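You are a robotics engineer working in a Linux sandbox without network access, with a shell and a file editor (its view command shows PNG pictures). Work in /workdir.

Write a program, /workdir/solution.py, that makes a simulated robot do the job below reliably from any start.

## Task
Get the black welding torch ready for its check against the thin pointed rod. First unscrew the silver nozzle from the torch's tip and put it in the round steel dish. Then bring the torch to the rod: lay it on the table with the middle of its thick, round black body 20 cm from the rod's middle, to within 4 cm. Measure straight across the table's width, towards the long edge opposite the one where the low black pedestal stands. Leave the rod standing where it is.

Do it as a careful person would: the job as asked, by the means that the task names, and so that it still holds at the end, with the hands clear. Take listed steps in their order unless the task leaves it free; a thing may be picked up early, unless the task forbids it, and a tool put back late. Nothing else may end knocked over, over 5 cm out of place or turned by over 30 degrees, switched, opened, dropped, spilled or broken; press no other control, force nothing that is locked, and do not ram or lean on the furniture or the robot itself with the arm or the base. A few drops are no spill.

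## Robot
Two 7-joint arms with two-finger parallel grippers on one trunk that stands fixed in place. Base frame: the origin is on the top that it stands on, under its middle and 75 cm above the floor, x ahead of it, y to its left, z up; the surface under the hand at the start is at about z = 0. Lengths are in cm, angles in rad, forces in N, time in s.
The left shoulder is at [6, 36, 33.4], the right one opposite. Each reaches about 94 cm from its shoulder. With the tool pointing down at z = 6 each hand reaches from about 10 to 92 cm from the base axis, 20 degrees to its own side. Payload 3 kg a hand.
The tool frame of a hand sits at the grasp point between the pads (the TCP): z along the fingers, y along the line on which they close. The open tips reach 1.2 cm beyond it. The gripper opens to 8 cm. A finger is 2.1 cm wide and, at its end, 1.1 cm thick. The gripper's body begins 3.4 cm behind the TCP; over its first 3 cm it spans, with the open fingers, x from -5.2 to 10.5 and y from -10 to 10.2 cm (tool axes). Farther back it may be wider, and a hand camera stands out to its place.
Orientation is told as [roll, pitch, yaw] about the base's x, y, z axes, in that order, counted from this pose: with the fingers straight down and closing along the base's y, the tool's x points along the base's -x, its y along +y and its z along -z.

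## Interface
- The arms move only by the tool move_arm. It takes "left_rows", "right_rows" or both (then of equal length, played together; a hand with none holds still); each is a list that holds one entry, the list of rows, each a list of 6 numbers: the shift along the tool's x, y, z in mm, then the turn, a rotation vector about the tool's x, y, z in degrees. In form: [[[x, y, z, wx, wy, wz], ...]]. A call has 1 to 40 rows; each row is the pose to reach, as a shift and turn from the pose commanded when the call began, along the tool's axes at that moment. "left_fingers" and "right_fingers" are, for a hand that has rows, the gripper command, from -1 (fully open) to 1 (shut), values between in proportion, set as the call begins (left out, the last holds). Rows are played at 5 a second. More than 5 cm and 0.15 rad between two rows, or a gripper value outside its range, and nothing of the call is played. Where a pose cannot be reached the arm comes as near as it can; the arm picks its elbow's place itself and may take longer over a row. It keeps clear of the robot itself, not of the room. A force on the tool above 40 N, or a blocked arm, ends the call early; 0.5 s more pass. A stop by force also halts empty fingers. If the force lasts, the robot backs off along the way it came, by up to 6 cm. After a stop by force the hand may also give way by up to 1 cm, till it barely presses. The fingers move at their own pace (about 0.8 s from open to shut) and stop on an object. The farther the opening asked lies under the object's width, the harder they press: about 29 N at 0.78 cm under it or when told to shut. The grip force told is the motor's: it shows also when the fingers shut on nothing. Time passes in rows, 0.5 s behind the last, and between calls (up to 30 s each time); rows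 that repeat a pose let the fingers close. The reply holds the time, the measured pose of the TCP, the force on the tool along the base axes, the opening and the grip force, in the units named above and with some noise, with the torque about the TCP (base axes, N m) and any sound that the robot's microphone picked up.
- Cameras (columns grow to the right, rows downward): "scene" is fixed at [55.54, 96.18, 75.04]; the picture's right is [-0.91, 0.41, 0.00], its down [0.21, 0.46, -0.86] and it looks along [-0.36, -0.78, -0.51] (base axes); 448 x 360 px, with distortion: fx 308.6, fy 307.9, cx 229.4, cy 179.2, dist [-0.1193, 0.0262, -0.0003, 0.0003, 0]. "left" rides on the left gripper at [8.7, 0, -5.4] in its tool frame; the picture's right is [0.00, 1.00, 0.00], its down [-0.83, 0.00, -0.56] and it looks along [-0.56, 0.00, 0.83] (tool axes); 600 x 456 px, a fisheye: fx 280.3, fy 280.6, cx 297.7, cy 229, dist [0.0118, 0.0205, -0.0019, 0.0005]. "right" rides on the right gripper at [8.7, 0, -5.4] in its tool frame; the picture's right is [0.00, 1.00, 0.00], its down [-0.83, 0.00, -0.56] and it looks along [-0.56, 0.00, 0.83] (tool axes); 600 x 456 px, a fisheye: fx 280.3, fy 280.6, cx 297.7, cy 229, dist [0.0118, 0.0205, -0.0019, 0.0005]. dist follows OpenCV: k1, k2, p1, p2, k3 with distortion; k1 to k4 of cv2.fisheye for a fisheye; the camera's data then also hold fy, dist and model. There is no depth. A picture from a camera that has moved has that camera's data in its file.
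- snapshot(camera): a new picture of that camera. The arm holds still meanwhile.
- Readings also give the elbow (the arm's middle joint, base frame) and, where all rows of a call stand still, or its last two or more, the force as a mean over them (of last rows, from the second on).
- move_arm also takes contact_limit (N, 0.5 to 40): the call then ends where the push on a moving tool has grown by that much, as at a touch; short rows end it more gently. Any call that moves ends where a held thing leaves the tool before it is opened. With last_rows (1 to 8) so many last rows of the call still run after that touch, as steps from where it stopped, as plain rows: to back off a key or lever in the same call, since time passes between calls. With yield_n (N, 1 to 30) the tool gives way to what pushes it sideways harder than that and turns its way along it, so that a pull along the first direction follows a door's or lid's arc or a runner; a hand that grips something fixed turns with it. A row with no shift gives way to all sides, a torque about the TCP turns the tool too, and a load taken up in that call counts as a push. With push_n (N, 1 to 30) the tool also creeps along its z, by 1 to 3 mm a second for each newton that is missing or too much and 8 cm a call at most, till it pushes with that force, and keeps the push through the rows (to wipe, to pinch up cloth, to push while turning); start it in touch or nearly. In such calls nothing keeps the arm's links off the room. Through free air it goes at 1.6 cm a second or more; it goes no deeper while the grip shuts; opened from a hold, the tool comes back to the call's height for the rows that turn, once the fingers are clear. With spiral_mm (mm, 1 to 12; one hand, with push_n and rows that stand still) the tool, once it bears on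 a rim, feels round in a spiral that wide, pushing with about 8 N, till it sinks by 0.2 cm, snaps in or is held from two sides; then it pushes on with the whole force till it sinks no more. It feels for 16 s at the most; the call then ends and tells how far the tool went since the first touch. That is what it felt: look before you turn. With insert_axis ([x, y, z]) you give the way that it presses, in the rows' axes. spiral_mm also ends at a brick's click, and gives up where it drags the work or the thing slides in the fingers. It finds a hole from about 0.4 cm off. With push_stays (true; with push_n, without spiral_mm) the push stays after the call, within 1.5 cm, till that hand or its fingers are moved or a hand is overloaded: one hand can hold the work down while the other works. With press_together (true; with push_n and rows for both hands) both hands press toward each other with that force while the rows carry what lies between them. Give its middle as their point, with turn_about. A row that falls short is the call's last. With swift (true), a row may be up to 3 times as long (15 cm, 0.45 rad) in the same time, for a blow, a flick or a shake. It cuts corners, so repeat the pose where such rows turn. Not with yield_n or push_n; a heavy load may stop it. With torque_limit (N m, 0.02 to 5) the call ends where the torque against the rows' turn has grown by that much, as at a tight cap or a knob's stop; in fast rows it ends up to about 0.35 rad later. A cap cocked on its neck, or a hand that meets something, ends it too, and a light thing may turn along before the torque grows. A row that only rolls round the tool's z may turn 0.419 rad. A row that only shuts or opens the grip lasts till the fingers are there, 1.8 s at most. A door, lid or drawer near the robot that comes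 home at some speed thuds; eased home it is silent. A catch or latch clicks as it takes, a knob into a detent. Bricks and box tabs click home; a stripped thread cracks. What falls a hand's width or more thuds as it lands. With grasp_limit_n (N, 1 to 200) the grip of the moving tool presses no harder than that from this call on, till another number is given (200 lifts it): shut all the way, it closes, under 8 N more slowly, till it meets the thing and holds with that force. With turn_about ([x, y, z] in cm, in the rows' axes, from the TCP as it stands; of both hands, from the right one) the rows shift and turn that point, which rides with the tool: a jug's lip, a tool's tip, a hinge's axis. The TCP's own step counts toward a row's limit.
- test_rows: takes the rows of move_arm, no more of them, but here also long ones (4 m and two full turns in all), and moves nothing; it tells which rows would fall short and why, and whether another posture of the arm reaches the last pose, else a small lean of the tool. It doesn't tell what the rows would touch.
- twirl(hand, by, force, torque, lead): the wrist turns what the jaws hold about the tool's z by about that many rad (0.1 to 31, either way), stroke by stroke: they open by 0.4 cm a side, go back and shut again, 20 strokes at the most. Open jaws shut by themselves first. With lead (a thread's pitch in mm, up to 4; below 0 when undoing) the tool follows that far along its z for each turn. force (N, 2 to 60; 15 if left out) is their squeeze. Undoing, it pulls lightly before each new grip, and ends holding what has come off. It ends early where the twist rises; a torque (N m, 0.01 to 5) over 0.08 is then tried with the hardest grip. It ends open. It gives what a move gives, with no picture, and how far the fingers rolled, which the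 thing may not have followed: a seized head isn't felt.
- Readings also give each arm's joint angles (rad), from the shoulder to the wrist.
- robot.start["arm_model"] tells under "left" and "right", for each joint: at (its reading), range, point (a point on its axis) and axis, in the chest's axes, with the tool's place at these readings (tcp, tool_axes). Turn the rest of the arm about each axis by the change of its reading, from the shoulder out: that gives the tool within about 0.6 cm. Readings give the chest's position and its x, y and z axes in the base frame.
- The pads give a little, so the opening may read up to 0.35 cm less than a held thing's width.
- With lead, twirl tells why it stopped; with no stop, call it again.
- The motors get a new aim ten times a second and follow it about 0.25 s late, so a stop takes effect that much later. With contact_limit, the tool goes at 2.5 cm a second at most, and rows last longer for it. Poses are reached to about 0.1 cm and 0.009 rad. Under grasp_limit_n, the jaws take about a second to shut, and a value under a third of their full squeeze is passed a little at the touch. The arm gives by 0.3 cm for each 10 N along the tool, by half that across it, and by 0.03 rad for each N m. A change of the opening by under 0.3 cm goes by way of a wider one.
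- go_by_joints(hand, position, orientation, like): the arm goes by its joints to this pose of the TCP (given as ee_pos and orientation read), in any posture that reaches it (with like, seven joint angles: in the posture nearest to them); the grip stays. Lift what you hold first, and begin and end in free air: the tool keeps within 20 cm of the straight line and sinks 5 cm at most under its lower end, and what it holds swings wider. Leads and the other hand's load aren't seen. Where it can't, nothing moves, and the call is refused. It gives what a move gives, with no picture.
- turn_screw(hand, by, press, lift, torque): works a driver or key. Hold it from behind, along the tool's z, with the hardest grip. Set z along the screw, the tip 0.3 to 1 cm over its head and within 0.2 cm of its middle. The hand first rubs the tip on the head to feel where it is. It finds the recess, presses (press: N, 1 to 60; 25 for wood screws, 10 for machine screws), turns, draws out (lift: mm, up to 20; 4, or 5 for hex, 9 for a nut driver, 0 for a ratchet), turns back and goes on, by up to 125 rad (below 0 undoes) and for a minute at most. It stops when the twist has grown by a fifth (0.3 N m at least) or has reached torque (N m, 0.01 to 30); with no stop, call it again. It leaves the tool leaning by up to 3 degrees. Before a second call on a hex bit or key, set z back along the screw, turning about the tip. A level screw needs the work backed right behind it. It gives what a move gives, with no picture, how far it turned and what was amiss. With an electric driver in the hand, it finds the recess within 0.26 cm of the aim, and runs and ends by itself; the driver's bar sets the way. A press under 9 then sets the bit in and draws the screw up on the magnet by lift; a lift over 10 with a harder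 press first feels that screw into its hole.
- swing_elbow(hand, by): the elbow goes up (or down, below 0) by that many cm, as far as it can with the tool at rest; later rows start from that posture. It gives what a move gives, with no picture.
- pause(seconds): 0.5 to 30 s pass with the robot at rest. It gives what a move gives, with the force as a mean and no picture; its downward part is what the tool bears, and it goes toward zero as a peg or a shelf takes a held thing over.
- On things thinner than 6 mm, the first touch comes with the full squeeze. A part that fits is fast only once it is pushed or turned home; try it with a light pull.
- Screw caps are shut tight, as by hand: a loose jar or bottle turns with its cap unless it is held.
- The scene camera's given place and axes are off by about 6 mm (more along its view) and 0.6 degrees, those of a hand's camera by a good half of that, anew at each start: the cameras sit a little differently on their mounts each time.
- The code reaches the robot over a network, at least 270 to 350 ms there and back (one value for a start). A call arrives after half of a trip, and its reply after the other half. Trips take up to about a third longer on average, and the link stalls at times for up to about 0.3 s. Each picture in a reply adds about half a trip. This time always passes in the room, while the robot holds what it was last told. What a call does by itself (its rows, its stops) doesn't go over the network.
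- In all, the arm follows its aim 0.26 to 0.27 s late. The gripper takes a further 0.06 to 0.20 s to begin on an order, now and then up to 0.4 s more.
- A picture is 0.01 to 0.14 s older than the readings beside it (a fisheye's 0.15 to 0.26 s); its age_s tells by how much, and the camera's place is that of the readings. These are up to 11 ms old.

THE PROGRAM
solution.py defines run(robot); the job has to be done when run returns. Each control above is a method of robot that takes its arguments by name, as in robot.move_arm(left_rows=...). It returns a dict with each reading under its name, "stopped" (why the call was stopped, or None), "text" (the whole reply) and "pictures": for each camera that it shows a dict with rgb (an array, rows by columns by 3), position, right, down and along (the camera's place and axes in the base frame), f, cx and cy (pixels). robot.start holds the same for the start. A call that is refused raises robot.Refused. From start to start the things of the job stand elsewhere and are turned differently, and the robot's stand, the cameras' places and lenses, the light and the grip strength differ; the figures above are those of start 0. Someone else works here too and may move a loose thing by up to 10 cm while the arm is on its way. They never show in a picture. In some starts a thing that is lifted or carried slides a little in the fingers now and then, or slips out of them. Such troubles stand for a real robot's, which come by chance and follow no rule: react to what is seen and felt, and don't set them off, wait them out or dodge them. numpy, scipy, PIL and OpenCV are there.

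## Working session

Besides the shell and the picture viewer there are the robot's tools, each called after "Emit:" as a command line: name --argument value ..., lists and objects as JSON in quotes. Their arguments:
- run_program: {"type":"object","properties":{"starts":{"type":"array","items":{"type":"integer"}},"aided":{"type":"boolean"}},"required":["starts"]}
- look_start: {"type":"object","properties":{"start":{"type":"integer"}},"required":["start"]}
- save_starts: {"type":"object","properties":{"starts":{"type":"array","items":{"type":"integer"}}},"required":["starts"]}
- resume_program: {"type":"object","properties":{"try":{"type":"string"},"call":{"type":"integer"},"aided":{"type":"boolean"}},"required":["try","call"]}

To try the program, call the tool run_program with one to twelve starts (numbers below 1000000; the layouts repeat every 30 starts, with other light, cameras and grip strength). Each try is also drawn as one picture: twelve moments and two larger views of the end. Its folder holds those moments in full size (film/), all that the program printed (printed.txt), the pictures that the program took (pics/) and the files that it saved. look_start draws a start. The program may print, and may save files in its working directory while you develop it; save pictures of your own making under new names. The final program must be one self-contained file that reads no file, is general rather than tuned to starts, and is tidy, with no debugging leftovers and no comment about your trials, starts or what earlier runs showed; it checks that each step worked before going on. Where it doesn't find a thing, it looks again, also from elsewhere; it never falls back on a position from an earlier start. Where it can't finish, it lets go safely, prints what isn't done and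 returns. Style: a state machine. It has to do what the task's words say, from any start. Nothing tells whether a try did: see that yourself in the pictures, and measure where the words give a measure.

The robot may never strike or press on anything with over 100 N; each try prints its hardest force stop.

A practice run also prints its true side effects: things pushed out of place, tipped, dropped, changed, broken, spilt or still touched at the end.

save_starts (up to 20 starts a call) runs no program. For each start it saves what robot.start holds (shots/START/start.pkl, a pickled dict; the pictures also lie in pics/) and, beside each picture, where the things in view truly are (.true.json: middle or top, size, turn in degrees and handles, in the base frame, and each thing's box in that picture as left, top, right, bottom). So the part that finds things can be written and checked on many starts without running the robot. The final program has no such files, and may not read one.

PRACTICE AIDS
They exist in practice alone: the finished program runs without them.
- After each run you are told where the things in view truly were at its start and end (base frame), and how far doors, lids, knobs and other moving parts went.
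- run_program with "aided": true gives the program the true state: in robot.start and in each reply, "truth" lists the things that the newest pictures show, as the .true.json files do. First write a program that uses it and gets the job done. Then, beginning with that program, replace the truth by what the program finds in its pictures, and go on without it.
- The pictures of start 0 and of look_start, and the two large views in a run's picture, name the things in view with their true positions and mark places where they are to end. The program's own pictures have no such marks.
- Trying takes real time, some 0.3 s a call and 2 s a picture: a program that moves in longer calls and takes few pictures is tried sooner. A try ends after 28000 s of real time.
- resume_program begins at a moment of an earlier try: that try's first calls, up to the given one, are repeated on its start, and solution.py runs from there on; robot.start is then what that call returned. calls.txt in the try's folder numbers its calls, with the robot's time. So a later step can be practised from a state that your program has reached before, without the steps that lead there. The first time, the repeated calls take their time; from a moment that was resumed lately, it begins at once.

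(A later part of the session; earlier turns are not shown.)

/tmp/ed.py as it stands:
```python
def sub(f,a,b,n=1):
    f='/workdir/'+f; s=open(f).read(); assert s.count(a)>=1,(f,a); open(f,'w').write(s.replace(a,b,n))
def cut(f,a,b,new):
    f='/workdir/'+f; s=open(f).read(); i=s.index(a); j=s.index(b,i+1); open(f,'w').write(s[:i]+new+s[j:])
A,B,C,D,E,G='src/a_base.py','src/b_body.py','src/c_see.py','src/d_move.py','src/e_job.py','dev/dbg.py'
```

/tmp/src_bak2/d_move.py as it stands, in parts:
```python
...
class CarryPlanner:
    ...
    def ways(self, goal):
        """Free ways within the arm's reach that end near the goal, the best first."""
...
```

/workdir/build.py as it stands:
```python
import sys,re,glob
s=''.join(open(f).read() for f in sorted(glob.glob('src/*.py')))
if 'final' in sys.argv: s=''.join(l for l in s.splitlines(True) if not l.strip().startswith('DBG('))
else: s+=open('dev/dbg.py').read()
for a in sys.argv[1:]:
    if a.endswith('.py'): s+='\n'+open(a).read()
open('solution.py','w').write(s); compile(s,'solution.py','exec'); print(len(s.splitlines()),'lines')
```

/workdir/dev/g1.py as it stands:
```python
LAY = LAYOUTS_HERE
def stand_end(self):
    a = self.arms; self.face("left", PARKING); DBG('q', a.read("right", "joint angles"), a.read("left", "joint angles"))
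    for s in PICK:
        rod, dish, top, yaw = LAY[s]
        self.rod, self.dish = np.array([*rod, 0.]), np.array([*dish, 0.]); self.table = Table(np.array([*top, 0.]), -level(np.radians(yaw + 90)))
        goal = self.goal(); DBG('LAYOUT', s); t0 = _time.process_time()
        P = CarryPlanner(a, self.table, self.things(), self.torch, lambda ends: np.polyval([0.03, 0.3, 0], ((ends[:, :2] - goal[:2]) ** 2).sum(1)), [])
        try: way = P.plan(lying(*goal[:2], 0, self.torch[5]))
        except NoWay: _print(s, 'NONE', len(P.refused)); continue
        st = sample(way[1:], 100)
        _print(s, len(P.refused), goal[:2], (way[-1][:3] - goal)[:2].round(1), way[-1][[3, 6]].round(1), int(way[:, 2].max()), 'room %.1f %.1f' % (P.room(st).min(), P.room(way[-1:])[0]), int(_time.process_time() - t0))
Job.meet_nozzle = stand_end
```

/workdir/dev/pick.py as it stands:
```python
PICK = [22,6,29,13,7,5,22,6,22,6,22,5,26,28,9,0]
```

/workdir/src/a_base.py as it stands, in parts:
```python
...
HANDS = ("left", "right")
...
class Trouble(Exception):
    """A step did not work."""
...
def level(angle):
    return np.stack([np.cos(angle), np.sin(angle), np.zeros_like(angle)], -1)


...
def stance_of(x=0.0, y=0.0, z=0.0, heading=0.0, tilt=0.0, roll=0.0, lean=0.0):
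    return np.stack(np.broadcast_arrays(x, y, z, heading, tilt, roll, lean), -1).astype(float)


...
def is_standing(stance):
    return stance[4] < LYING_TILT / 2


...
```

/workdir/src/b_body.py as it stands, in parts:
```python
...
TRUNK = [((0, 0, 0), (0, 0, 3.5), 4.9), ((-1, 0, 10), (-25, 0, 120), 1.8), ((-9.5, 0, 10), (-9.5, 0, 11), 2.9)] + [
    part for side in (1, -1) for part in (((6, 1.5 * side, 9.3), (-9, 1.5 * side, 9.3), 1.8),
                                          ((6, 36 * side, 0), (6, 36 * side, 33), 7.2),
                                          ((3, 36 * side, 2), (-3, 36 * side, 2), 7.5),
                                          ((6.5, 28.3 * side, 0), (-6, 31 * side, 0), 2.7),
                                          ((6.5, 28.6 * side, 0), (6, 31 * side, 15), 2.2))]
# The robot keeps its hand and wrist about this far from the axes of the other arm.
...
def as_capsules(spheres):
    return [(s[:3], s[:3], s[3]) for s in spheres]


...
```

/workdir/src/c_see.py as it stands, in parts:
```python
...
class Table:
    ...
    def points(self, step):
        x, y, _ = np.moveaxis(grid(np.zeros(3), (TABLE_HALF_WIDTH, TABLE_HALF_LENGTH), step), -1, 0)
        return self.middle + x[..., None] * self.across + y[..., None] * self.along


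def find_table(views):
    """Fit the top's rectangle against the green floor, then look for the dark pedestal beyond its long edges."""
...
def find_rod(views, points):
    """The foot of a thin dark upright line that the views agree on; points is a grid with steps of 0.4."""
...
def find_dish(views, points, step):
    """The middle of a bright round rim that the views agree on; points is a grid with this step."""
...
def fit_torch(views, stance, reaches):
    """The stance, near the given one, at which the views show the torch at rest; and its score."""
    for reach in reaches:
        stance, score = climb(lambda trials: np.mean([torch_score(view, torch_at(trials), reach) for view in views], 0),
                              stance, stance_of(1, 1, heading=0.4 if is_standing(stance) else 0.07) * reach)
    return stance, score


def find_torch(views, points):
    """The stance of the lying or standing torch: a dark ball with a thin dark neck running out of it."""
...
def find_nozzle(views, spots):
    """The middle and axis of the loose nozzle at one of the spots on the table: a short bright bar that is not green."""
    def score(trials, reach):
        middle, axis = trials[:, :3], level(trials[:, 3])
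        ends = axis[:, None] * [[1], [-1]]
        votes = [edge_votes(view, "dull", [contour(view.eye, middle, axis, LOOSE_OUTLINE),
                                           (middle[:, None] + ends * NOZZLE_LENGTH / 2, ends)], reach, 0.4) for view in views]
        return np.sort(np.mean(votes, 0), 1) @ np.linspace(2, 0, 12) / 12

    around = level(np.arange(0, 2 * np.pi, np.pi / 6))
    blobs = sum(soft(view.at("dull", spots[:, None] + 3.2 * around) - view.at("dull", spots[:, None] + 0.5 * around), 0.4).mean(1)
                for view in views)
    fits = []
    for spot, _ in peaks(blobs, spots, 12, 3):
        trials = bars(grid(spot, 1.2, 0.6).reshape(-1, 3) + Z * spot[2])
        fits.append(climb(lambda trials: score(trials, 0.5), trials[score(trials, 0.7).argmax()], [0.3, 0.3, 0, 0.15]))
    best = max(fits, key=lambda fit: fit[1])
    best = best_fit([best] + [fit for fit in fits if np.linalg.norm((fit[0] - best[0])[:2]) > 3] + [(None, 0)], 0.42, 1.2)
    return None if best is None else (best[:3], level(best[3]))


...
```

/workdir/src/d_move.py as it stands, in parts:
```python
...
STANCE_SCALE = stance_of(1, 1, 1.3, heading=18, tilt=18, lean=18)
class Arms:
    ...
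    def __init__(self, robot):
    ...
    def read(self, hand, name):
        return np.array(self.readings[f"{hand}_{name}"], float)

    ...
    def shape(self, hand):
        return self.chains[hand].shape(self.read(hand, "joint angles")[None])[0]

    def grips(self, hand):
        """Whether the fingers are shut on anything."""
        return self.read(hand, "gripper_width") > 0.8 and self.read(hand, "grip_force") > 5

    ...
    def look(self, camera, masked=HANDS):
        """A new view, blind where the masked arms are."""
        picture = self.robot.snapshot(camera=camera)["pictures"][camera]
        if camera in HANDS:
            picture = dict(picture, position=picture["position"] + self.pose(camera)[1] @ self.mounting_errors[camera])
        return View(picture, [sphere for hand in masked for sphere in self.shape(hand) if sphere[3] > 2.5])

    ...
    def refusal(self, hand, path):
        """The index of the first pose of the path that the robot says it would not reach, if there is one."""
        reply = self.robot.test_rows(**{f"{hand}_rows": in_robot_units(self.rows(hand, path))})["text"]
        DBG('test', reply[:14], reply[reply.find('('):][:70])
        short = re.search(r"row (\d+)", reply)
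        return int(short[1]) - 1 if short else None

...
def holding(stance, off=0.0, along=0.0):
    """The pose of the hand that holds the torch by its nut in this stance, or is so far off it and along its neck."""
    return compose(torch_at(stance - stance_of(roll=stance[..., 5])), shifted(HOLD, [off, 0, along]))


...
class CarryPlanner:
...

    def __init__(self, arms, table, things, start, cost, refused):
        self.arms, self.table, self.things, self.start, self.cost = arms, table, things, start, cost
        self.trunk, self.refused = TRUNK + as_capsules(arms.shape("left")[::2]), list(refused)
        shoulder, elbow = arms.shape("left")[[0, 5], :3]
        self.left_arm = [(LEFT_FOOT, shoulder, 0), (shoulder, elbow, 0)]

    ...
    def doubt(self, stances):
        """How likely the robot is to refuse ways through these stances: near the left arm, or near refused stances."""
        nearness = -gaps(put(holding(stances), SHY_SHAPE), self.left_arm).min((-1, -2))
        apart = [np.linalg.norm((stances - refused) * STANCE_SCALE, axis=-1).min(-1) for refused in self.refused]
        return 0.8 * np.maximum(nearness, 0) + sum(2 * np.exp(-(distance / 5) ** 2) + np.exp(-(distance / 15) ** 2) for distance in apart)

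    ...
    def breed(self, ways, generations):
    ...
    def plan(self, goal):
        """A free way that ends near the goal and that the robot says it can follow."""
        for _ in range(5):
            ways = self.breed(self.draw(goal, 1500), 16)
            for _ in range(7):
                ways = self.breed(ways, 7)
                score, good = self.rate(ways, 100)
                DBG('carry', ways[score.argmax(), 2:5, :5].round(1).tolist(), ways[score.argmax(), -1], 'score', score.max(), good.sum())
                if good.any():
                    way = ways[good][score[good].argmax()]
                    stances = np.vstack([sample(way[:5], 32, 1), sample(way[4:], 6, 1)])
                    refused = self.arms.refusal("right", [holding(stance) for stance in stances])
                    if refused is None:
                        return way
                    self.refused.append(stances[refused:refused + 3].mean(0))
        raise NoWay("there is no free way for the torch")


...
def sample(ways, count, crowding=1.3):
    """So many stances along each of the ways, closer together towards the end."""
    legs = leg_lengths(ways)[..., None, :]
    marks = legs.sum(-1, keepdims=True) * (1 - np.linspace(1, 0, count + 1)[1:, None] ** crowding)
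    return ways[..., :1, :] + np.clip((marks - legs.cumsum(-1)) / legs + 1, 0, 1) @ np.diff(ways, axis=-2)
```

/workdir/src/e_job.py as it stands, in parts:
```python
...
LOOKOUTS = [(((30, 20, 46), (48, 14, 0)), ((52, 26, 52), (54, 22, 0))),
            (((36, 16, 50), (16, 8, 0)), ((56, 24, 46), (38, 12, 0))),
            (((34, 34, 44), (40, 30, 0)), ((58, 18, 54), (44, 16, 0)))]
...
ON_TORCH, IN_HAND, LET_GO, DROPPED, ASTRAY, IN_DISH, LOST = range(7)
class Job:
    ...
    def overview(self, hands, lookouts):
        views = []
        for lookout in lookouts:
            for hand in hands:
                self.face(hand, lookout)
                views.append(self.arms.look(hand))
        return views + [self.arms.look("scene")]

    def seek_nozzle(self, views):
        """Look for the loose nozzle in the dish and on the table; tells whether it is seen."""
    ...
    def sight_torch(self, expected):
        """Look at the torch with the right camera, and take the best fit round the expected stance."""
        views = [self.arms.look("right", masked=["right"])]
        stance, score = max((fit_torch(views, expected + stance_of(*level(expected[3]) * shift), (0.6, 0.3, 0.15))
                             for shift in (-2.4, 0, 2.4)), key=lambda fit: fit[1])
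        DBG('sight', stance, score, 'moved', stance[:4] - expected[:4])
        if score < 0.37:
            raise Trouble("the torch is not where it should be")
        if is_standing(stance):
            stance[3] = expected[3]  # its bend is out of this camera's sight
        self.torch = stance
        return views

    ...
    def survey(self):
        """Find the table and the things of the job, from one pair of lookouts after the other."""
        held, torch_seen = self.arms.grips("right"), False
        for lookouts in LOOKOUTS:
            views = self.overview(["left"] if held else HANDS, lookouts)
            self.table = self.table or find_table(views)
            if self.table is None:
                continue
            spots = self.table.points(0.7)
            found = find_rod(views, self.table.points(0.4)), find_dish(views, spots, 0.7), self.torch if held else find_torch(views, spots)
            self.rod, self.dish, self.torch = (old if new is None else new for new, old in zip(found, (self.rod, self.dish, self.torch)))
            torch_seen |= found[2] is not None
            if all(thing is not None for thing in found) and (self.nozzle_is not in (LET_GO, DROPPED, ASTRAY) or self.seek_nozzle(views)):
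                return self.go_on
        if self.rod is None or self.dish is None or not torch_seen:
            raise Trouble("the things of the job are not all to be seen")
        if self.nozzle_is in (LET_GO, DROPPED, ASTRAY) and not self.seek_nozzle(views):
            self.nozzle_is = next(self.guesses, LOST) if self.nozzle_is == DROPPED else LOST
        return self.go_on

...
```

```bash
cd /workdir && cat runs/075_start394/log.txt | cut -c1-200 | sed -n '/== place_nozzle/,$p' | head -70; cat dev/f5.py
```

```text
# the nozzle is let fall from a little height over the table, once
_pn = Job.place_nozzle
def place_nozzle(self):
    if _S.get('f5'): return _pn(self)
    _S['f5'] = True; arms = self.arms
    near = np.array([[45, 15, 0], [40, 0, 0], [58, -2, 0], [30, 25, 0]])[int(self.dish[0] * 1.0) % 4]
    spot = self.free_spot(near, 9, self.torch_shape()) + Z * 1.5
    paths = [[from_above(spot, axis, height) for height in (16, 8, 3)] for axis in level(np.arange(8) * np.pi / 4)]
    arms.move("left", paths[arms.reach("left", paths, self.things() + self.torch_shape())])
    arms.play("left", np.zeros((4, 6)), 8); arms.play("left", np.zeros((5, 6)), 0)
    print('MODE nozzle let fall at', spot); raise Trouble("test drop")
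Job.place_nozzle = place_nozzle
```

```bash
cd /workdir && cat runs/075_start394/log.txt | cut -c1-160 | grep -v "reach \|bear\|pull\|drawn\|stroke" | sed -n '/MODE/,$p' | head -90
```

```text
MODE nozzle let fall at [45.  15.   1.5]
Trouble: test drop
== recover call 113 t 260.9
    back off left [0.0, 0.0, 0.0, 0.0]
    test every row is i h
    back off right [1.8, 3.7, 22.3, 115.5]
    test every row is i h
== survey call 121 t 289.1
      TRUE gas nozzle [35.8 23.1  1. ] -40.0 90
      fit [31.6 -5.6  0. ] 0.78 0.22
      fit [28.59 25.63  0.  ] 0.66 0.19
      fit [ 48.4  -19.28   6.65   1.6    0.     1.42   0.  ] 0.6 0.25
      fit [35.71 22.81  1.    0.89] 0.4 0.26
      in dish [27.74 21.63  2.4   2.85] 0.18 2
      fit [31.6 -5.6  0. ] 0.79 0.34
      fit [28.61 25.63  0.  ] 0.63 0.17
      fit [ 48.31 -19.23   6.65   1.64   0.     1.42   0.  ] 0.45 0.21
      fit [35.78 22.94  1.    0.96] 0.42 0.24
      in dish [27.76 21.63  2.4   2.7 ] 0.22 2
      fit [31.6 -5.6  0. ] 0.8 0.37
      fit [28.7  25.64  0.  ] 0.62 0.16
      fit [ 48.18 -18.68   6.65   2.81   0.     1.42   0.  ] 0.37 0.2
      fit [35.72 22.84  1.    0.98] 0.42 0.29
      in dish [27.85 21.64  2.4   2.85] 0.19 2
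      fit [35.72 22.84  1.    0.98] 0.42 0.29
      in dish [27.85 21.64  2.4   2.85] 0.19 2
== take_torch call 148 t 343.0
    sight [ 44.12 -17.61   6.65   2.73   0.     1.42   0.  ] 0.56 moved [-4.05  1.07  0.   -0.08]
    sight [ 47.57 -18.85   6.65   2.49   0.     1.42   0.  ] 0.63 moved [ 3.44 -1.24  0.   -0.32]
    at nut [-0.04 -0.05  0.14] [ 0.3 -0.1 -0.4]
    shut [-1.26  2.45 -0.03] 3.66 25.0
== stand_torch call 156 t 369.3
    carry [[47.8, -19.4, 10.5, 2.0, 0.0], [47.4, -19.1, 10.5, 1.8, 0.0], [48.1, -18.8, 10.2, 1.7, 0.0]] [ 47.96 -19.     6.65   1.59   0.     1.42   0.  ] score
    test every row is i h
    lifted [ -0.4   0.6 -13. ] [-0.07  0.13  0.08] 3.66
    carried [  0.2  -1.2 -12. ] [-0.01 -0.03 -0.02] 3.65
    stop 160 move_arm stopped in row 12 (right hand): the force on the tool changed by as much as was asked; the
    touched [0.18 0.07 0.7 ] [  0.8   0.6 -10.3] 3.65
== meet_nozzle call 163 t 394.7
      TRUE welding torch [ 48.8 -22.   15.1] -80.0 40
    nozzle [ 51.2  -22.05  31.66] [ 0.55 -0.32  0.77] prior [ 52.88 -19.63  31.31] [ 0.65 -0.08  0.76] 0.51
    stop 174 move_arm stopped in row 1 (left hand): the force on the tool passed its limit at 40 N (the readings
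Trouble: the left hand does not feel the nozzle
== recover call 174 t 415.3
    back off left [16.2, 20.9, 25.6, 35.3]
    test every row is i h
    stop 179 move_arm stopped in row 2 (right hand): the force on the tool changed by as much as was asked; the 
    back off right [2.8, 5.1, 26.8, 117.4]
    test every row is i h
== survey call 184 t 442.3
      TRUE welding torch [ 49.  -22.6  14.8] -80.0 42
      TRUE welding torch [ 49.8 -22.8  14.8] -74.0 42
      fit [31.6 -5.6  0. ] 0.78 0.31
      fit [28.59 25.68  0.  ] 0.65 0.17
      fit [ 48.92 -19.48   6.65   0.35   0.     1.42   0.  ] 0.54 0.17
      fit [35.75 22.9   1.    0.89] 0.45 0.26
      in dish [27.74 21.68  2.4   2.85] 0.18 2
== fetch_nozzle call 193 t 456.8
    no way [0.22 0.23 0.26] [-2.68 -2.67 -2.66] [-4.15 -4.15 -3.91]
Trouble: the left arm finds no free way
== recover call 195 t 468.3
== survey call 197 t 473.3
      fit [31.6 -5.6  0. ] 0.78 0.31
      fit [28.59 25.65  0.  ] 0.65 0.17
      fit [ 48.99 -19.63   6.65   0.47   0.     1.42   0.  ] 0.58 0.18
      fit [35.59 22.75  1.    0.93] 0.45 0.27
      in dish [27.74 21.65  2.4   2.85] 0.18 2
== fetch_nozzle call 206 t 486.8
    no way [0.2  0.21 0.25] [-2.34  0.27  0.43] [-3.97 -3.97 -3.71]
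Trouble: the left arm finds no free way
== give_up call 208 t 496.9
Not done: the nozzle is not seen in the dish.
Not done: the torch does not lie at its place by the rod.
```

View /workdir/runs/075_start390/film.png

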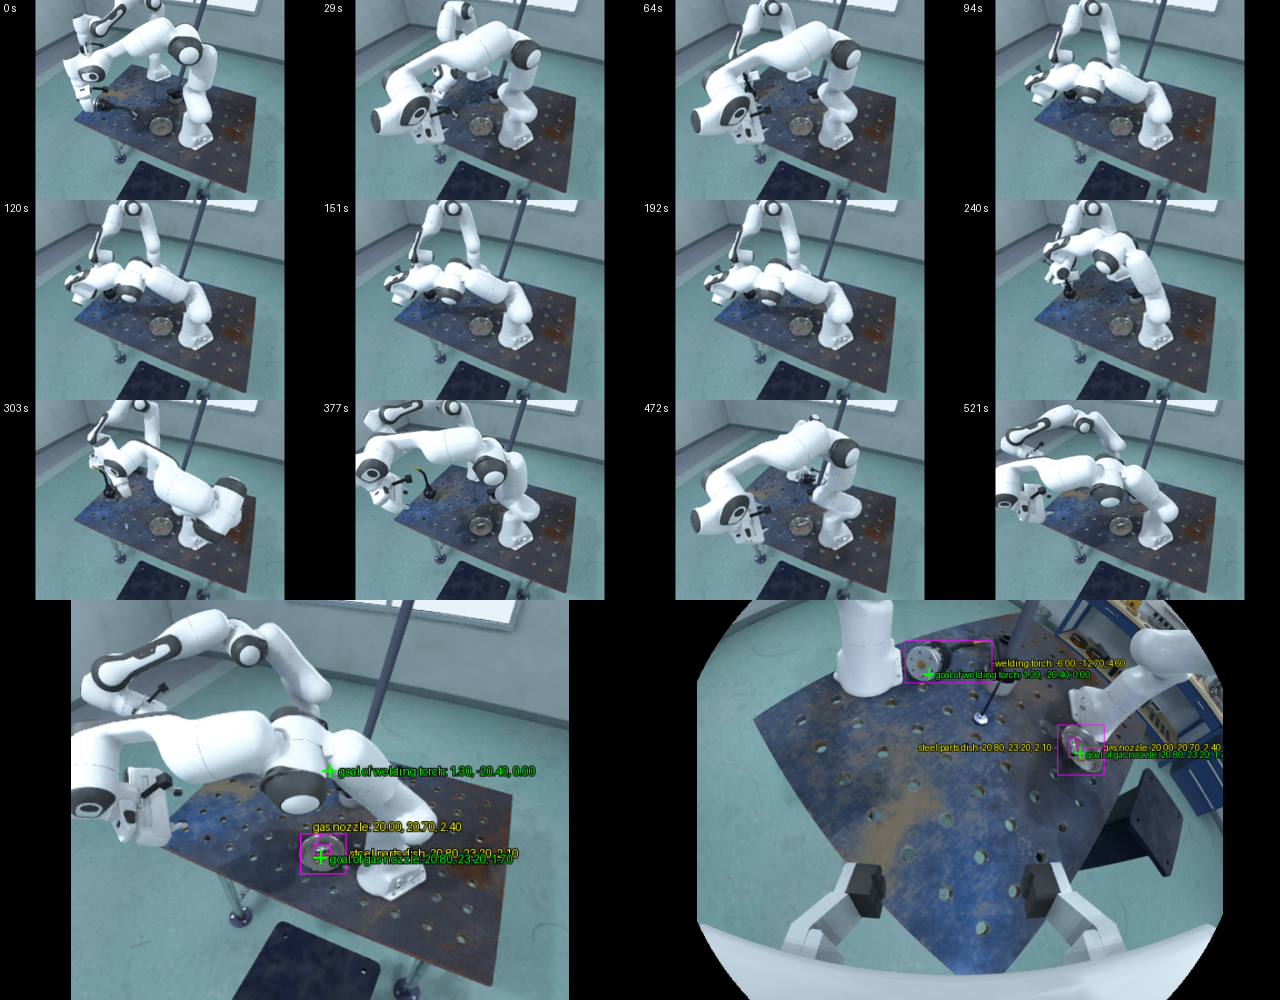

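```bash
cd /workdir && cp -r src /tmp/src_bak5 && python3 - <<'EOF'
exec(open('/tmp/ed.py').read())
sub(B,"((6.5, 28.6 * side, 0), (6, 31 * side, 15), 2.2))]","((6.5, 28.6 * side, 0), (6, 30.5 * side, 15), 3.0))]")
sub(C,"+ [(None, 0)], 0.42, 1.2)","+ [(None, 0)], 0.36, 1.25)")
cut(E,'''        held, torch_seen = self.arms.grips("right"), False''','''        if self.nozzle_is in (LET_GO, DROPPED, ASTRAY) and not self.seek_nozzle(views):''','''        held, astray = self.arms.grips("right"), self.nozzle_is in (LET_GO, DROPPED, ASTRAY)
        rod, dish, torch = None, None, self.torch if held else None
        for lookouts in LOOKOUTS:
            views = self.overview(["left"] if held else HANDS, lookouts)
            self.table = self.table or find_table(views)
            if self.table is None:
                continue
            rod = find_rod(views, self.table.points(0.4)) if rod is None else rod
            dish = find_dish(views, self.table.points(0.7), 0.7) if dish is None else dish
            torch = find_torch(views, self.table.points(0.7)) if torch is None else torch
            found, known = (rod, dish, torch), (self.rod, self.dish, self.torch)
            self.rod, self.dish, self.torch = (old if new is None else new for new, old in zip(found, known))
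            if all(thing is not None for thing in found) and (not astray or self.seek_nozzle(views)):
                return self.go_on
        if self.rod is None or self.dish is None or torch is None:
            raise Trouble("the things of the job are not all to be seen")
''')
sub(E,"        if self.nozzle_is in (LET_GO, DROPPED, ASTRAY) and not self.seek_nozzle(views):","        if astray and not self.seek_nozzle(views):")
sub(E,'''        views = [self.arms.look("right", masked=["right"])]
        stance, score = max((fit_torch(views, expected + stance_of(*level(expected[3]) * shift), (0.6, 0.3, 0.15))
                             for shift in (-2.4, 0, 2.4)), key=lambda fit: fit[1])''','''        views, shifts = [self.arms.look("right", masked=["right"])], [0] if is_standing(expected) else [-2.4, 0, 2.4]
        stance, score = max((fit_torch(views, expected + stance_of(*level(expected[3]) * shift), (0.6, 0.3, 0.15))
                             for shift in shifts), key=lambda fit: fit[1])''')
EOF
echo "PICK = [0,0,0,13,13,22,22,6,5,29,28,9]" > dev/pick.py; python3 build.py dev/lay.py dev/pick.py dev/g1.py; sed -n '/def survey/,/def go_on/p' src/e_job.py
```

```text
1414 lines
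    def survey(self):
        """Find the table and the things of the job, from one pair of lookouts after the other."""
        held, astray = self.arms.grips("right"), self.nozzle_is in (LET_GO, DROPPED, ASTRAY)
        rod, dish, torch = None, None, self.torch if held else None
        for lookouts in LOOKOUTS:
            views = self.overview(["left"] if held else HANDS, lookouts)
            self.table = self.table or find_table(views)
            if self.table is None:
                continue
            rod = find_rod(views, self.table.points(0.4)) if rod is None else rod
            dish = find_dish(views, self.table.points(0.7), 0.7) if dish is None else dish
            torch = find_torch(views, self.table.points(0.7)) if torch is None else torch
            found, known = (rod, dish, torch), (self.rod, self.dish, self.torch)
            self.rod, self.dish, self.torch = (old if new is None else new for new, old in zip(found, known))
            if all(thing is not None for thing in found) and (not astray or self.seek_nozzle(views)):
                return self.go_on
        if self.rod is None or self.dish is None or torch is None:
            raise Trouble("the things of the job are not all to be seen")
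        if astray and not self.seek_nozzle(views):
            self.nozzle_is = next(self.guesses, LOST) if self.nozzle_is == DROPPED else LOST
        return self.go_on

    def go_on(self):
```

Emit:
run_program --starts '[322]' --aided true

```text
start 322: the program ran to its end; ended at 494 s after 75 calls; force stops 0; side effects: torch is still touched; picture: runs/076_start322/film.png
truly, at the start (base frame, cm): welding torch middle [46.9, -21.4, 3.9], turned -19.0 degrees; gas nozzle middle [42.4, -5.9, 1.1], turned -19.0 degrees; steel parts dish middle [43.8, 23.9, 2.1], turned 155.0 degrees; welding table top top [25.0, 15.0, 0.0], turned -90.0 degrees; contact tip middle [42.7, 21.5, 1.7], turned -100.0 degrees; contact tip middle [43.4, 23.1, 1.7], turned -105.0 degrees; contact tip middle [44.1, 24.6, 1.7], turned -110.0 degrees; contact tip middle [44.9, 26.2, 1.7], turned -115.0 degrees
truly, at the end (base frame, cm): welding torch middle [51.5, -19.9, 14.8], turned -9.0 degrees; gas nozzle middle [53.2, -20.2, 31.1], turned -9.0 degrees; steel parts dish middle [43.8, 23.9, 2.1], turned 155.0 degrees; welding table top top [25.0, 15.0, 0.0], turned -90.0 degrees; contact tip middle [44.9, 26.2, 1.7], turned -115.0 degrees; thin pointed rod middle [22.6, 10.4, 6.9], turned -78.0 degrees; contact tip middle [44.1, 24.6, 1.7], turned -110.0 degrees; contact tip middle [43.4, 23.1, 1.7], turned -105.0 degrees; contact tip middle [42.7, 21.5, 1.7], turned -100.0 degrees
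0 NONE 0
0 0 [  1.36 -20.04] [-0.5  0.9] [ 3. -0.] 30 room -9.4 1.4 13
0 1 [  1.36 -20.04] [-0.4  1.2] [2.9 0. ] 36 room -2.7 1.2 74
13 7 [12.4 22. ] [ 0.1 -2.3] [-0.3  0. ] 12 room 0.3 0.3 54
13 4 [12.4 22. ] [ 1.7 -0.4] [-1.6  0. ] 15 room 0.5 0.5 29
22 6 [ 2.6 10.4] [0.3 0.8] [ 0.3 -0.3] 21 room 0.4 0.4 36
22 NONE 24
6 0 [11.  4.] [1.1 0.2] [-1.2 -0. ] 10 room 0.7 1.3 11
5 0 [10.  2.] [2.  0.9] [-1.2  0. ] 10 room 0.3 0.8 13
29 0 [ 4.9 12.1] [-0.2 -0.7] [-0.4  0. ] 18 room 0.2 0.6 11
28 0 [ 9.8 11.4] [ 0.9 -0. ] [-0.8  0. ] 10 room -0.0 1.1 12
9 0 [ 8.8 14.4] [-0.9  0.4] [-0.6  0. ] 17 room 1.3 1.3 11
Not done: the nozzle is not seen in the dish.
Not done: the torch does not lie at its place by the rod.
```

```bash
cd /workdir && awk '/LAYOUT 0/{c++} c==1' runs/076_start322/log.txt | cut -c1-230 | awk 'NR%3==1' | head -16; echo; awk '/LAYOUT 22/{c++} c==2' runs/076_start322/log.txt | cut -c1-200 | head -40
```

```text
    LAYOUT 0
    carry [[39.8, -15.6, 17.9, 1.3, 0.7], [34.0, -16.8, 20.4, 0.9, 1.1], [2.2, -18.9, 20.3, 0.5, 1.8]] [  1.35 -20.35   4.9    0.27   1.78   1.42  -0.1 ] score -13.33 0
    carry [[39.9, -18.8, 18.4, 1.6, 0.1], [34.3, -19.4, 18.4, 0.8, 1.3], [0.6, -18.2, 18.6, 0.5, 1.8]] [  1.79 -20.74   4.9    0.3    1.78   1.42  -0.09] score -13.33 0
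    carry [[33.3, -22.2, 18.9, 2.1, 0.8], [17.1, -16.7, 21.4, 0.3, 1.7], [1.6, -20.2, 16.5, 0.4, 1.8]] [  1.31 -20.94   4.9    0.21   1.78   1.42  -0.21] score -13.47 0
    carry [[30.3, -22.4, 20.7, 1.8, 0.6], [8.2, -13.8, 20.9, 0.4, 1.7], [1.9, -21.0, 16.3, 0.4, 1.8]] [  1.38 -20.96   4.9    0.21   1.78   1.42  -0.2 ] score -13.32 0
    carry [[32.8, -14.8, 10.5, 1.3, 1.3], [28.4, -16.0, 10.6, 0.5, 1.8], [9.2, -19.2, 8.4, -0.3, 1.8]] [  2.43 -20.76   4.9    0.02   1.78   1.42  -0.3 ] score -13.46 0
    carry [[28.0, -24.5, 17.1, 1.5, 1.4], [28.7, -18.2, 18.9, 0.0, 1.5], [2.3, -19.4, 18.8, 0.6, 1.8]] [  1.76 -20.85   4.9    0.35   1.77   1.42  -0.05] score -13.39 0
    carry [[33.8, -19.0, 17.9, 1.9, 0.9], [12.4, -14.5, 17.2, 0.5, 1.4], [2.2, -20.2, 15.4, 0.5, 1.8]] [  1.49 -20.58   4.9    0.3    1.78   1.42  -0.08] score -13.13 0
    carry [[40.0, -22.8, 19.3, 1.8, 0.4], [36.6, -19.3, 20.5, 0.4, 1.2], [2.5, -19.6, 19.9, 0.5, 1.8]] [  1.38 -20.39   4.9    0.29   1.78   1.42  -0.08] score -13.64 0
    carry [[40.0, -23.0, 19.3, 1.8, 0.4], [36.1, -19.0, 19.3, 0.5, 1.2], [2.5, -19.6, 19.6, 0.5, 1.8]] [  1.38 -20.39   4.9    0.29   1.78   1.42  -0.08] score -13.29 0
    carry [[39.4, -21.5, 15.6, 1.9, 0.7], [11.9, -16.6, 18.0, 0.4, 1.4], [1.8, -19.4, 16.9, 0.5, 1.8]] [  1.43 -20.19   4.9    0.26   1.78   1.42  -0.09] score -13.1 0
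    carry [[38.9, -21.9, 15.6, 1.8, 0.7], [13.5, -16.6, 16.6, 0.4, 1.4], [1.8, -19.4, 16.7, 0.5, 1.8]] [  1.43 -20.19   4.9    0.26   1.78   1.42  -0.09] score -13.03 0

    LAYOUT 22
    carry [[50.9, -10.7, 17.5, 2.1, 0.7], [33.0, -0.4, 20.6, 0.8, 0.8], [4.3, 13.2, 21.2, 0.2, 1.8]] [ 2.12 11.51  4.9   0.31  1.78  1.42 -0.1 ] score -8.33 199
    test right hand wou (row 37: the arm would meet the robot's body; short by 2.7 cm and 0.01
    carry [[51.1, -8.7, 12.7, 1.9, 0.7], [32.8, -0.2, 20.8, 0.7, 1.1], [5.3, 11.9, 21.2, 0.3, 1.8]] [ 1.7  11.56  4.9   0.34  1.77  1.42 -0.03] score -11.01 209
    test right hand wou (row 37: the arm would meet the robot's body; short by 2.8 cm and 0.0 
    carry [[50.5, -11.0, 12.7, 1.9, 0.7], [33.2, 0.4, 22.1, 0.7, 1.2], [5.1, 11.9, 22.0, 0.3, 1.8]] [ 1.82 11.6   4.9   0.37  1.76  1.42  0.  ] score -13.96 213
    test right hand wou (row 36: the arm would meet the robot's body; short by 0.5 cm and 0.0 
    carry [[48.7, -10.6, 11.0, 2.0, 0.5], [37.4, -0.7, 21.4, 0.7, 1.0], [4.4, 11.6, 21.4, 0.4, 1.8]] [ 2.1  11.58  4.9   0.3   1.78  1.42 -0.13] score -16.49 210
    test right hand wou (row 36: the arm would meet the robot's body; short by 2.3 cm and 0.0 
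    carry [[54.8, -6.5, 10.5, 2.0, 0.4], [36.7, -0.7, 21.1, 0.7, 1.0], [4.4, 12.5, 20.3, 0.3, 1.8]] [ 2.5  11.58  4.9   0.29  1.78  1.42 -0.3 ] score -18.53 179
    test right hand wou (row 34: the arm would meet the robot's body; short by 0.7 cm and 0.0 
    carry [[55.2, -6.9, 10.5, 1.5, 0.5], [36.7, -0.4, 21.1, 0.7, 1.8], [4.4, 12.8, 20.3, 0.3, 1.8]] [ 2.99 11.71  4.9   0.24  1.78  1.42 -0.3 ] score -20.87 181
    test right hand wou (row 34: the arm would meet the robot's body; short by 0.7 cm and 0.0 
    carry [[50.3, -9.2, 11.0, 2.4, 0.7], [33.3, -1.4, 22.6, 0.7, 1.3], [5.5, 12.6, 25.2, 0.3, 1.8]] [ 3.   11.2   4.9   0.26  1.78  1.42 -0.3 ] score -23.83 193
    test right hand wou (row 36: the arm would meet the robot's body; short by 2.2 cm and 0.0 
    carry [[47.8, -21.6, 13.3, 1.2, 0.7], [48.6, -13.4, 19.6, 2.7, 0.5], [-1.7, 15.5, 19.6, 2.6, 1.8]] [ 3.02 11.37  4.9   2.38  1.78  1.42 -0.19] score -9.34 50
    test right hand wou (row 26: the arm would meet the robot's body; short by 3.4 cm and 0.07
    carry [[48.7, -22.8, 19.0, 1.6, 0.1], [36.0, -6.2, 19.5, 2.6, 0.3], [-4.6, 16.0, 19.1, 2.6, 1.8]] [ 2.85 11.36  4.9   2.38  1.78  1.42 -0.07] score -10.91 52
    test right hand wou (row 25: the arm would meet the robot's body; short by 2.5 cm and 0.07
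    carry [[54.3, -13.0, 10.5, 2.3, 0.5], [48.7, -14.5, 25.6, 2.8, 0.2], [-2.4, 16.5, 26.0, 2.7, 1.8]] [ 2.48 11.4   4.9   2.36  1.78  1.42 -0.19] score -11.45 50
    test right hand wou (row 26: the arm would meet the robot's body; short by 1.6 cm and 0.03
    carry [[52.3, -7.3, 18.0, 1.9, 0.1], [36.2, -6.5, 14.0, 2.7, 0.3], [-5.8, 16.3, 16.1, 2.5, 1.8]] [ 2.85 11.27  4.9   2.39  1.77  1.42 -0.05] score -12.23 45
    test right hand wou (row 25: the arm would meet the robot's body; short by 2.7 cm and 0.07
    carry [[55.2, -14.4, 21.7, 2.5, 0.4], [49.0, -16.4, 29.2, 2.6, 0.8], [-3.3, 17.7, 32.5, 2.6, 1.8]] [ 2.71 11.48  4.9   2.36  1.78  1.42 -0.3 ] score -12.71 59
    test right hand wou (row 25: the arm would meet the robot's body; short by 1.7 cm and 0.03
    carry [[50.4, 1.6, 13.1, 2.0, 0.0], [35.7, -6.4, 13.8, 2.6, 0.2], [-5.6, 16.3, 15.8, 2.5, 1.8]] [ 2.8  11.22  4.9   2.38  1.78  1.42 -0.1 ] score -14.68 46
    test right hand wou (row 25: the arm would meet the robot's body; short by 0.9 cm and 0.03
    carry [[51.4, 3.6, 12.2, 2.5, 0.8], [26.6, -5.7, 12.0, 2.5, 0.1], [-4.3, 21.5, 10.8, 2.9, 1.8]] [ 2.68 11.36  4.9   2.38  1.78  1.42 -0.09] score -13.81 59
    test right hand wou (row 26: the arm would meet the robot's body; short by 3.1 cm and 0.10
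    carry [[36.2, 0.9, 20.6, 2.1, 0.3], [28.3, -2.2, 17.7, 2.5, 1.6], [2.2, 12.7, 12.3, 2.5, 1.8]] [ 3.96 11.51  4.9   2.41  1.78  1.42 -0.26] score -14.9 42
    test right hand wou (row 24: the arm would meet the robot's body; short by 0.9 cm and 0.0 
    carry [[48.5, -0.9, 14.6, 1.8, 0.4], [52.0, -21.6, 17.8, 0.5, 1.0], [5.2, 8.5, 17.0, -0.2, 1.8]] [ 3.3   9.62  4.9  -0.39  1.76  1.42  0.  ] score -16.21 54
    test right hand wou (row 23: the arm would meet the robot's body; short by 3.0 cm and 0.01
    carry [[48.5, 4.7, 13.8, 1.7, 0.4], [53.0, -20.0, 15.2, 0.5, 1.0], [5.2, 8.3, 17.5, -0.2, 1.8]] [ 3.35  9.57  4.9  -0.39  1.76  1.42  0.  ] score -16.0 30
    test right hand wou (row 22: the arm would meet the robot's body; short by 2.8 cm and 0.0 
    carry [[48.1, -7.8, 21.4, 2.3, 0.3], [28.1, 11.8, 30.9, 3.4, 1.7], [0.5, 14.9, 14.7, 2.8, 1.8]] [ 3.7  11.4   4.9   2.41  1.78  1.42 -0.12] score -15.56 37
    test right hand wou (row 24: the arm would meet the other arm; short by 3.0 cm and 0.052 r
    carry [[47.3, -11.6, 20.5, 2.3, 0.0], [26.7, 18.9, 22.9, 3.6, 1.7], [1.1, 15.5, 15.3, 3.0, 1.8]] [ 3.7  11.3   4.9   2.41  1.78  1.42 -0.12] score -13.85 63
    test right hand wou (row 25: the arm would meet the other arm; short by 1.8 cm and 0.035 r
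    carry [[49.9, -11.6, 20.5, 2.0, 0.0], [24.3, 16.5, 20.8, 3.7, 1.3], [-6.6, 16.8, 8.5, 3.0, 1.8]] [ 3.82 11.2   4.9   2.41  1.78  1.42 -0.14] score -14.22 47
```

```bash
cd /workdir && python3 - <<'EOF'
exec(open('/tmp/ed.py').read())
sub(D,'''                if good.any():
                    way = ways[good][score[good].argmax()]
                    stances = np.vstack([sample(way[:5], 32, 1), sample(way[4:], 6, 1)])
                    refused = self.arms.refusal("right", [holding(stance) for stance in stances])
                    if refused is None:
                        return way
                    self.refused.append(stances[refused:refused + 3].mean(0))
''','''                if not good.any():
                    self.refused.append(ways[score.argmax(), -1])
                    continue
                way = ways[good][score[good].argmax()]
                stances = np.vstack([sample(way[:5], 32, 1), sample(way[4:], 6, 1)])
                refused = self.arms.refusal("right", [holding(stance) for stance in stances])
                if refused is None:
                    return way
                self.refused.append(stances[refused:refused + 3].mean(0))
''')
EOF
echo "PICK = [0,0,0,0,0,0,22,22,22,22,22,22,13,13]" > dev/pick.py; python3 build.py dev/lay.py dev/pick.py dev/g1.py; for d in runs/*; do n=${d##*start}; if [ $((10#$n % 30)) -eq 22 ] && [ -f $d/log.txt ] && grep -q "  check" $d/log.txt; then echo $d $(grep -c "test right hand" $d/log.txt) $(grep "  check" $d/log.txt | tail -1 | awk '{print $NF}') $(grep -c Trouble $d/log.txt); fi; done
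```

```text
1416 lines
runs/066_start322 16 0.9 1
```

Emit:
run_program --starts '[322,352]' --aided true

```text
start 322: the program ran to its end; ended at 572 s after 80 calls; force stops 0; side effects: torch is still touched; picture: runs/077_start322/film.png
truly, at the start (base frame, cm): welding torch middle [46.9, -21.4, 3.9], turned -19.0 degrees; gas nozzle middle [42.4, -5.9, 1.1], turned -19.0 degrees; steel parts dish middle [43.8, 23.9, 2.1], turned 155.0 degrees; welding table top top [25.0, 15.0, 0.0], turned -90.0 degrees; contact tip middle [42.7, 21.5, 1.7], turned -100.0 degrees; contact tip middle [43.4, 23.1, 1.7], turned -105.0 degrees; contact tip middle [44.1, 24.6, 1.7], turned -110.0 degrees; contact tip middle [44.9, 26.2, 1.7], turned -115.0 degrees
truly, at the end (base frame, cm): welding torch middle [51.4, -19.6, 14.8], turned -12.0 degrees; gas nozzle middle [53.1, -20.0, 31.1], turned -12.0 degrees; steel parts dish middle [43.8, 23.9, 2.1], turned 155.0 degrees; welding table top top [25.0, 15.0, 0.0], turned -90.0 degrees; contact tip middle [44.9, 26.2, 1.7], turned -115.0 degrees; thin pointed rod middle [22.6, 10.4, 6.9], turned -78.0 degrees; contact tip middle [44.1, 24.6, 1.7], turned -110.0 degrees; contact tip middle [43.4, 23.1, 1.7], turned -105.0 degrees; contact tip middle [42.7, 21.5, 1.7], turned -100.0 degrees
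0 7 [  1.36 -20.04] [-0.2  1.4] [ 2.7 -0. ] 46 room 0.6 0.6 38
0 9 [  1.36 -20.04] [-0.5  0.8] [2.9 0. ] 41 room -8.4 0.7 48
0 0 [  1.36 -20.04] [-0.4  1. ] [3. 0.] 29 room 1.3 1.3 11
0 9 [  1.36 -20.04] [-0.8  0.4] [ 3. -0.] 26 room -13.7 0.9 50
0 0 [  1.36 -20.04] [-0.9  0.1] [3. 0.] 45 room -0.3 0.6 11
0 9 [  1.36 -20.04] [0.9 1.4] [2.7 0. ] 40 room 0.7 0.7 48
22 3 [ 2.6 10.4] [-0.2  1.1] [ 0.3 -0.2] 19 room 0.6 0.6 24
22 0 [ 2.6 10.4] [-0.2  1.2] [ 0.4 -0. ] 22 room 0.4 0.4 11
22 0 [ 2.6 10.4] [-0.8  0.9] [ 0.3 -0.1] 28 room 0.4 0.4 11
22 1 [ 2.6 10.4] [-0.7  1. ] [ 0.3 -0.1] 20 room 0.4 0.4 14
22 0 [ 2.6 10.4] [-0.4  1. ] [ 0.4 -0. ] 19 room 0.3 0.3 11
22 NONE 35
13 2 [12.4 22. ] [ 1.6 -0.7] [-1.6  0. ] 13 room 0.6 0.6 26
13 0 [12.4 22. ] [ 1.6 -0.7] [-1.6  0. ] 10 room 0.6 0.6 13
Not done: the nozzle is not seen in the dish.
Not done: the torch does not lie at its place by the rod.

start 352: the program ran to its end; ended at 693 s after 104 calls; force stops 0; side effects: torch is still touched; picture: runs/077_start352/film.png
truly, at the start (base frame, cm): welding torch middle [46.9, -21.4, 3.9], turned -19.0 degrees; gas nozzle middle [42.4, -5.9, 1.1], turned -19.0 degrees; steel parts dish middle [43.8, 23.9, 2.1], turned 155.0 degrees; welding table top top [25.0, 15.0, 0.0], turned -90.0 degrees; contact tip middle [42.7, 21.5, 1.7], turned -100.0 degrees; contact tip middle [43.4, 23.1, 1.7], turned -105.0 degrees; contact tip middle [44.1, 24.6, 1.7], turned -110.0 degrees; contact tip middle [44.9, 26.2, 1.7], turned -115.0 degrees
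truly, at the end (base frame, cm): welding torch middle [51.4, -19.7, 14.8], turned -12.0 degrees; gas nozzle middle [53.1, -20.1, 31.1], turned -12.0 degrees; steel parts dish middle [43.8, 23.9, 2.1], turned 155.0 degrees; welding table top top [25.0, 15.0, 0.0], turned -90.0 degrees; contact tip middle [44.9, 26.2, 1.7], turned -115.0 degrees; thin pointed rod middle [22.6, 10.4, 6.9], turned -78.0 degrees; contact tip middle [44.1, 24.6, 1.7], turned -110.0 degrees; contact tip middle [43.4, 23.1, 1.7], turned -105.0 degrees; contact tip middle [42.7, 21.5, 1.7], turned -100.0 degrees
0 8 [  1.36 -20.04] [-0.6  0.9] [2.9 0. ] 44 room -2.6 1.1 43
0 1 [  1.36 -20.04] [-0.2  1.4] [ 3. -0.] 35 room -1.4 1.8 15
0 0 [  1.36 -20.04] [-0.7  1.4] [ 3. -0.] 32 room -0.7 2.2 12
0 9 [  1.36 -20.04] [-0.1  1.3] [ 2.7 -0. ] 43 room -2.5 0.6 50
0 9 [  1.36 -20.04] [-0.1  0.7] [2.8 0. ] 39 room -6.8 0.3 50
0 19 [  1.36 -20.04] [0.2 1.4] [-3.6 -0.1] 51 room -15.4 0.7 99
22 NONE 35
22 0 [ 2.6 10.4] [-1.2  1. ] [0.3 0. ] 19 room 0.5 0.5 14
22 3 [ 2.6 10.4] [0.3 0.8] [ 0.3 -0.2] 21 room 0.3 0.3 31
22 0 [ 2.6 10.4] [-0.5  1.1] [ 0.3 -0.1] 21 room 0.5 0.5 12
22 0 [ 2.6 10.4] [-0.1  1. ] [ 0.3 -0.1] 22 room 0.3 0.3 13
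22 0 [ 2.6 10.4] [-0.1  1.1] [ 0.3 -0.1] 22 room 0.4 0.4 10
13 4 [12.4 22. ] [ 1.8 -1.8] [-1.3  0. ] 17 room 0.3 0.3 23
13 8 [12.4 22. ] [ 0.  -2.2] [-0.3  0. ] 10 room 0.2 0.2 49
Not done: the nozzle is not seen in the dish.
Not done: the torch does not lie at its place by the rod.
```

```bash
cd /workdir && python3 - <<'EOF'
exec(open('/tmp/ed.py').read())
sub(D,'''    def __init__(self, arms, table, things, start, cost, refused):
        self.arms, self.table, self.things, self.start, self.cost = arms, table, things, start, cost
        self.trunk, self.refused = TRUNK + as_capsules(arms.shape("left")[::2]), list(refused)
''','''    def __init__(self, arms, table, things, start, cost, blocked):
        self.arms, self.table, self.things, self.start, self.cost = arms, table, things, start, cost
        self.trunk, self.blocked, self.refused = TRUNK + as_capsules(arms.shape("left")[::2]), blocked, []
''')
sub(D,'''        """How likely the robot is to refuse ways through these stances: near the left arm, or near refused stances."""''','''        """How likely ways through these stances are to fail: near the left arm, or near stances that failed lately."""''')
sub(D,'''        apart = [np.linalg.norm((stances - refused) * STANCE_SCALE, axis=-1).min(-1) for refused in self.refused]''','''        apart = [np.linalg.norm((stances - failed) * STANCE_SCALE, axis=-1).min(-1) for failed in self.blocked + self.refused[-12:]]''')
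sub(D,"        for _ in range(5):\n            ways = self.breed(self.draw","        for _ in range(10):\n            ways = self.breed(self.draw")
EOF
python3 build.py
```

```text
1398 lines
```

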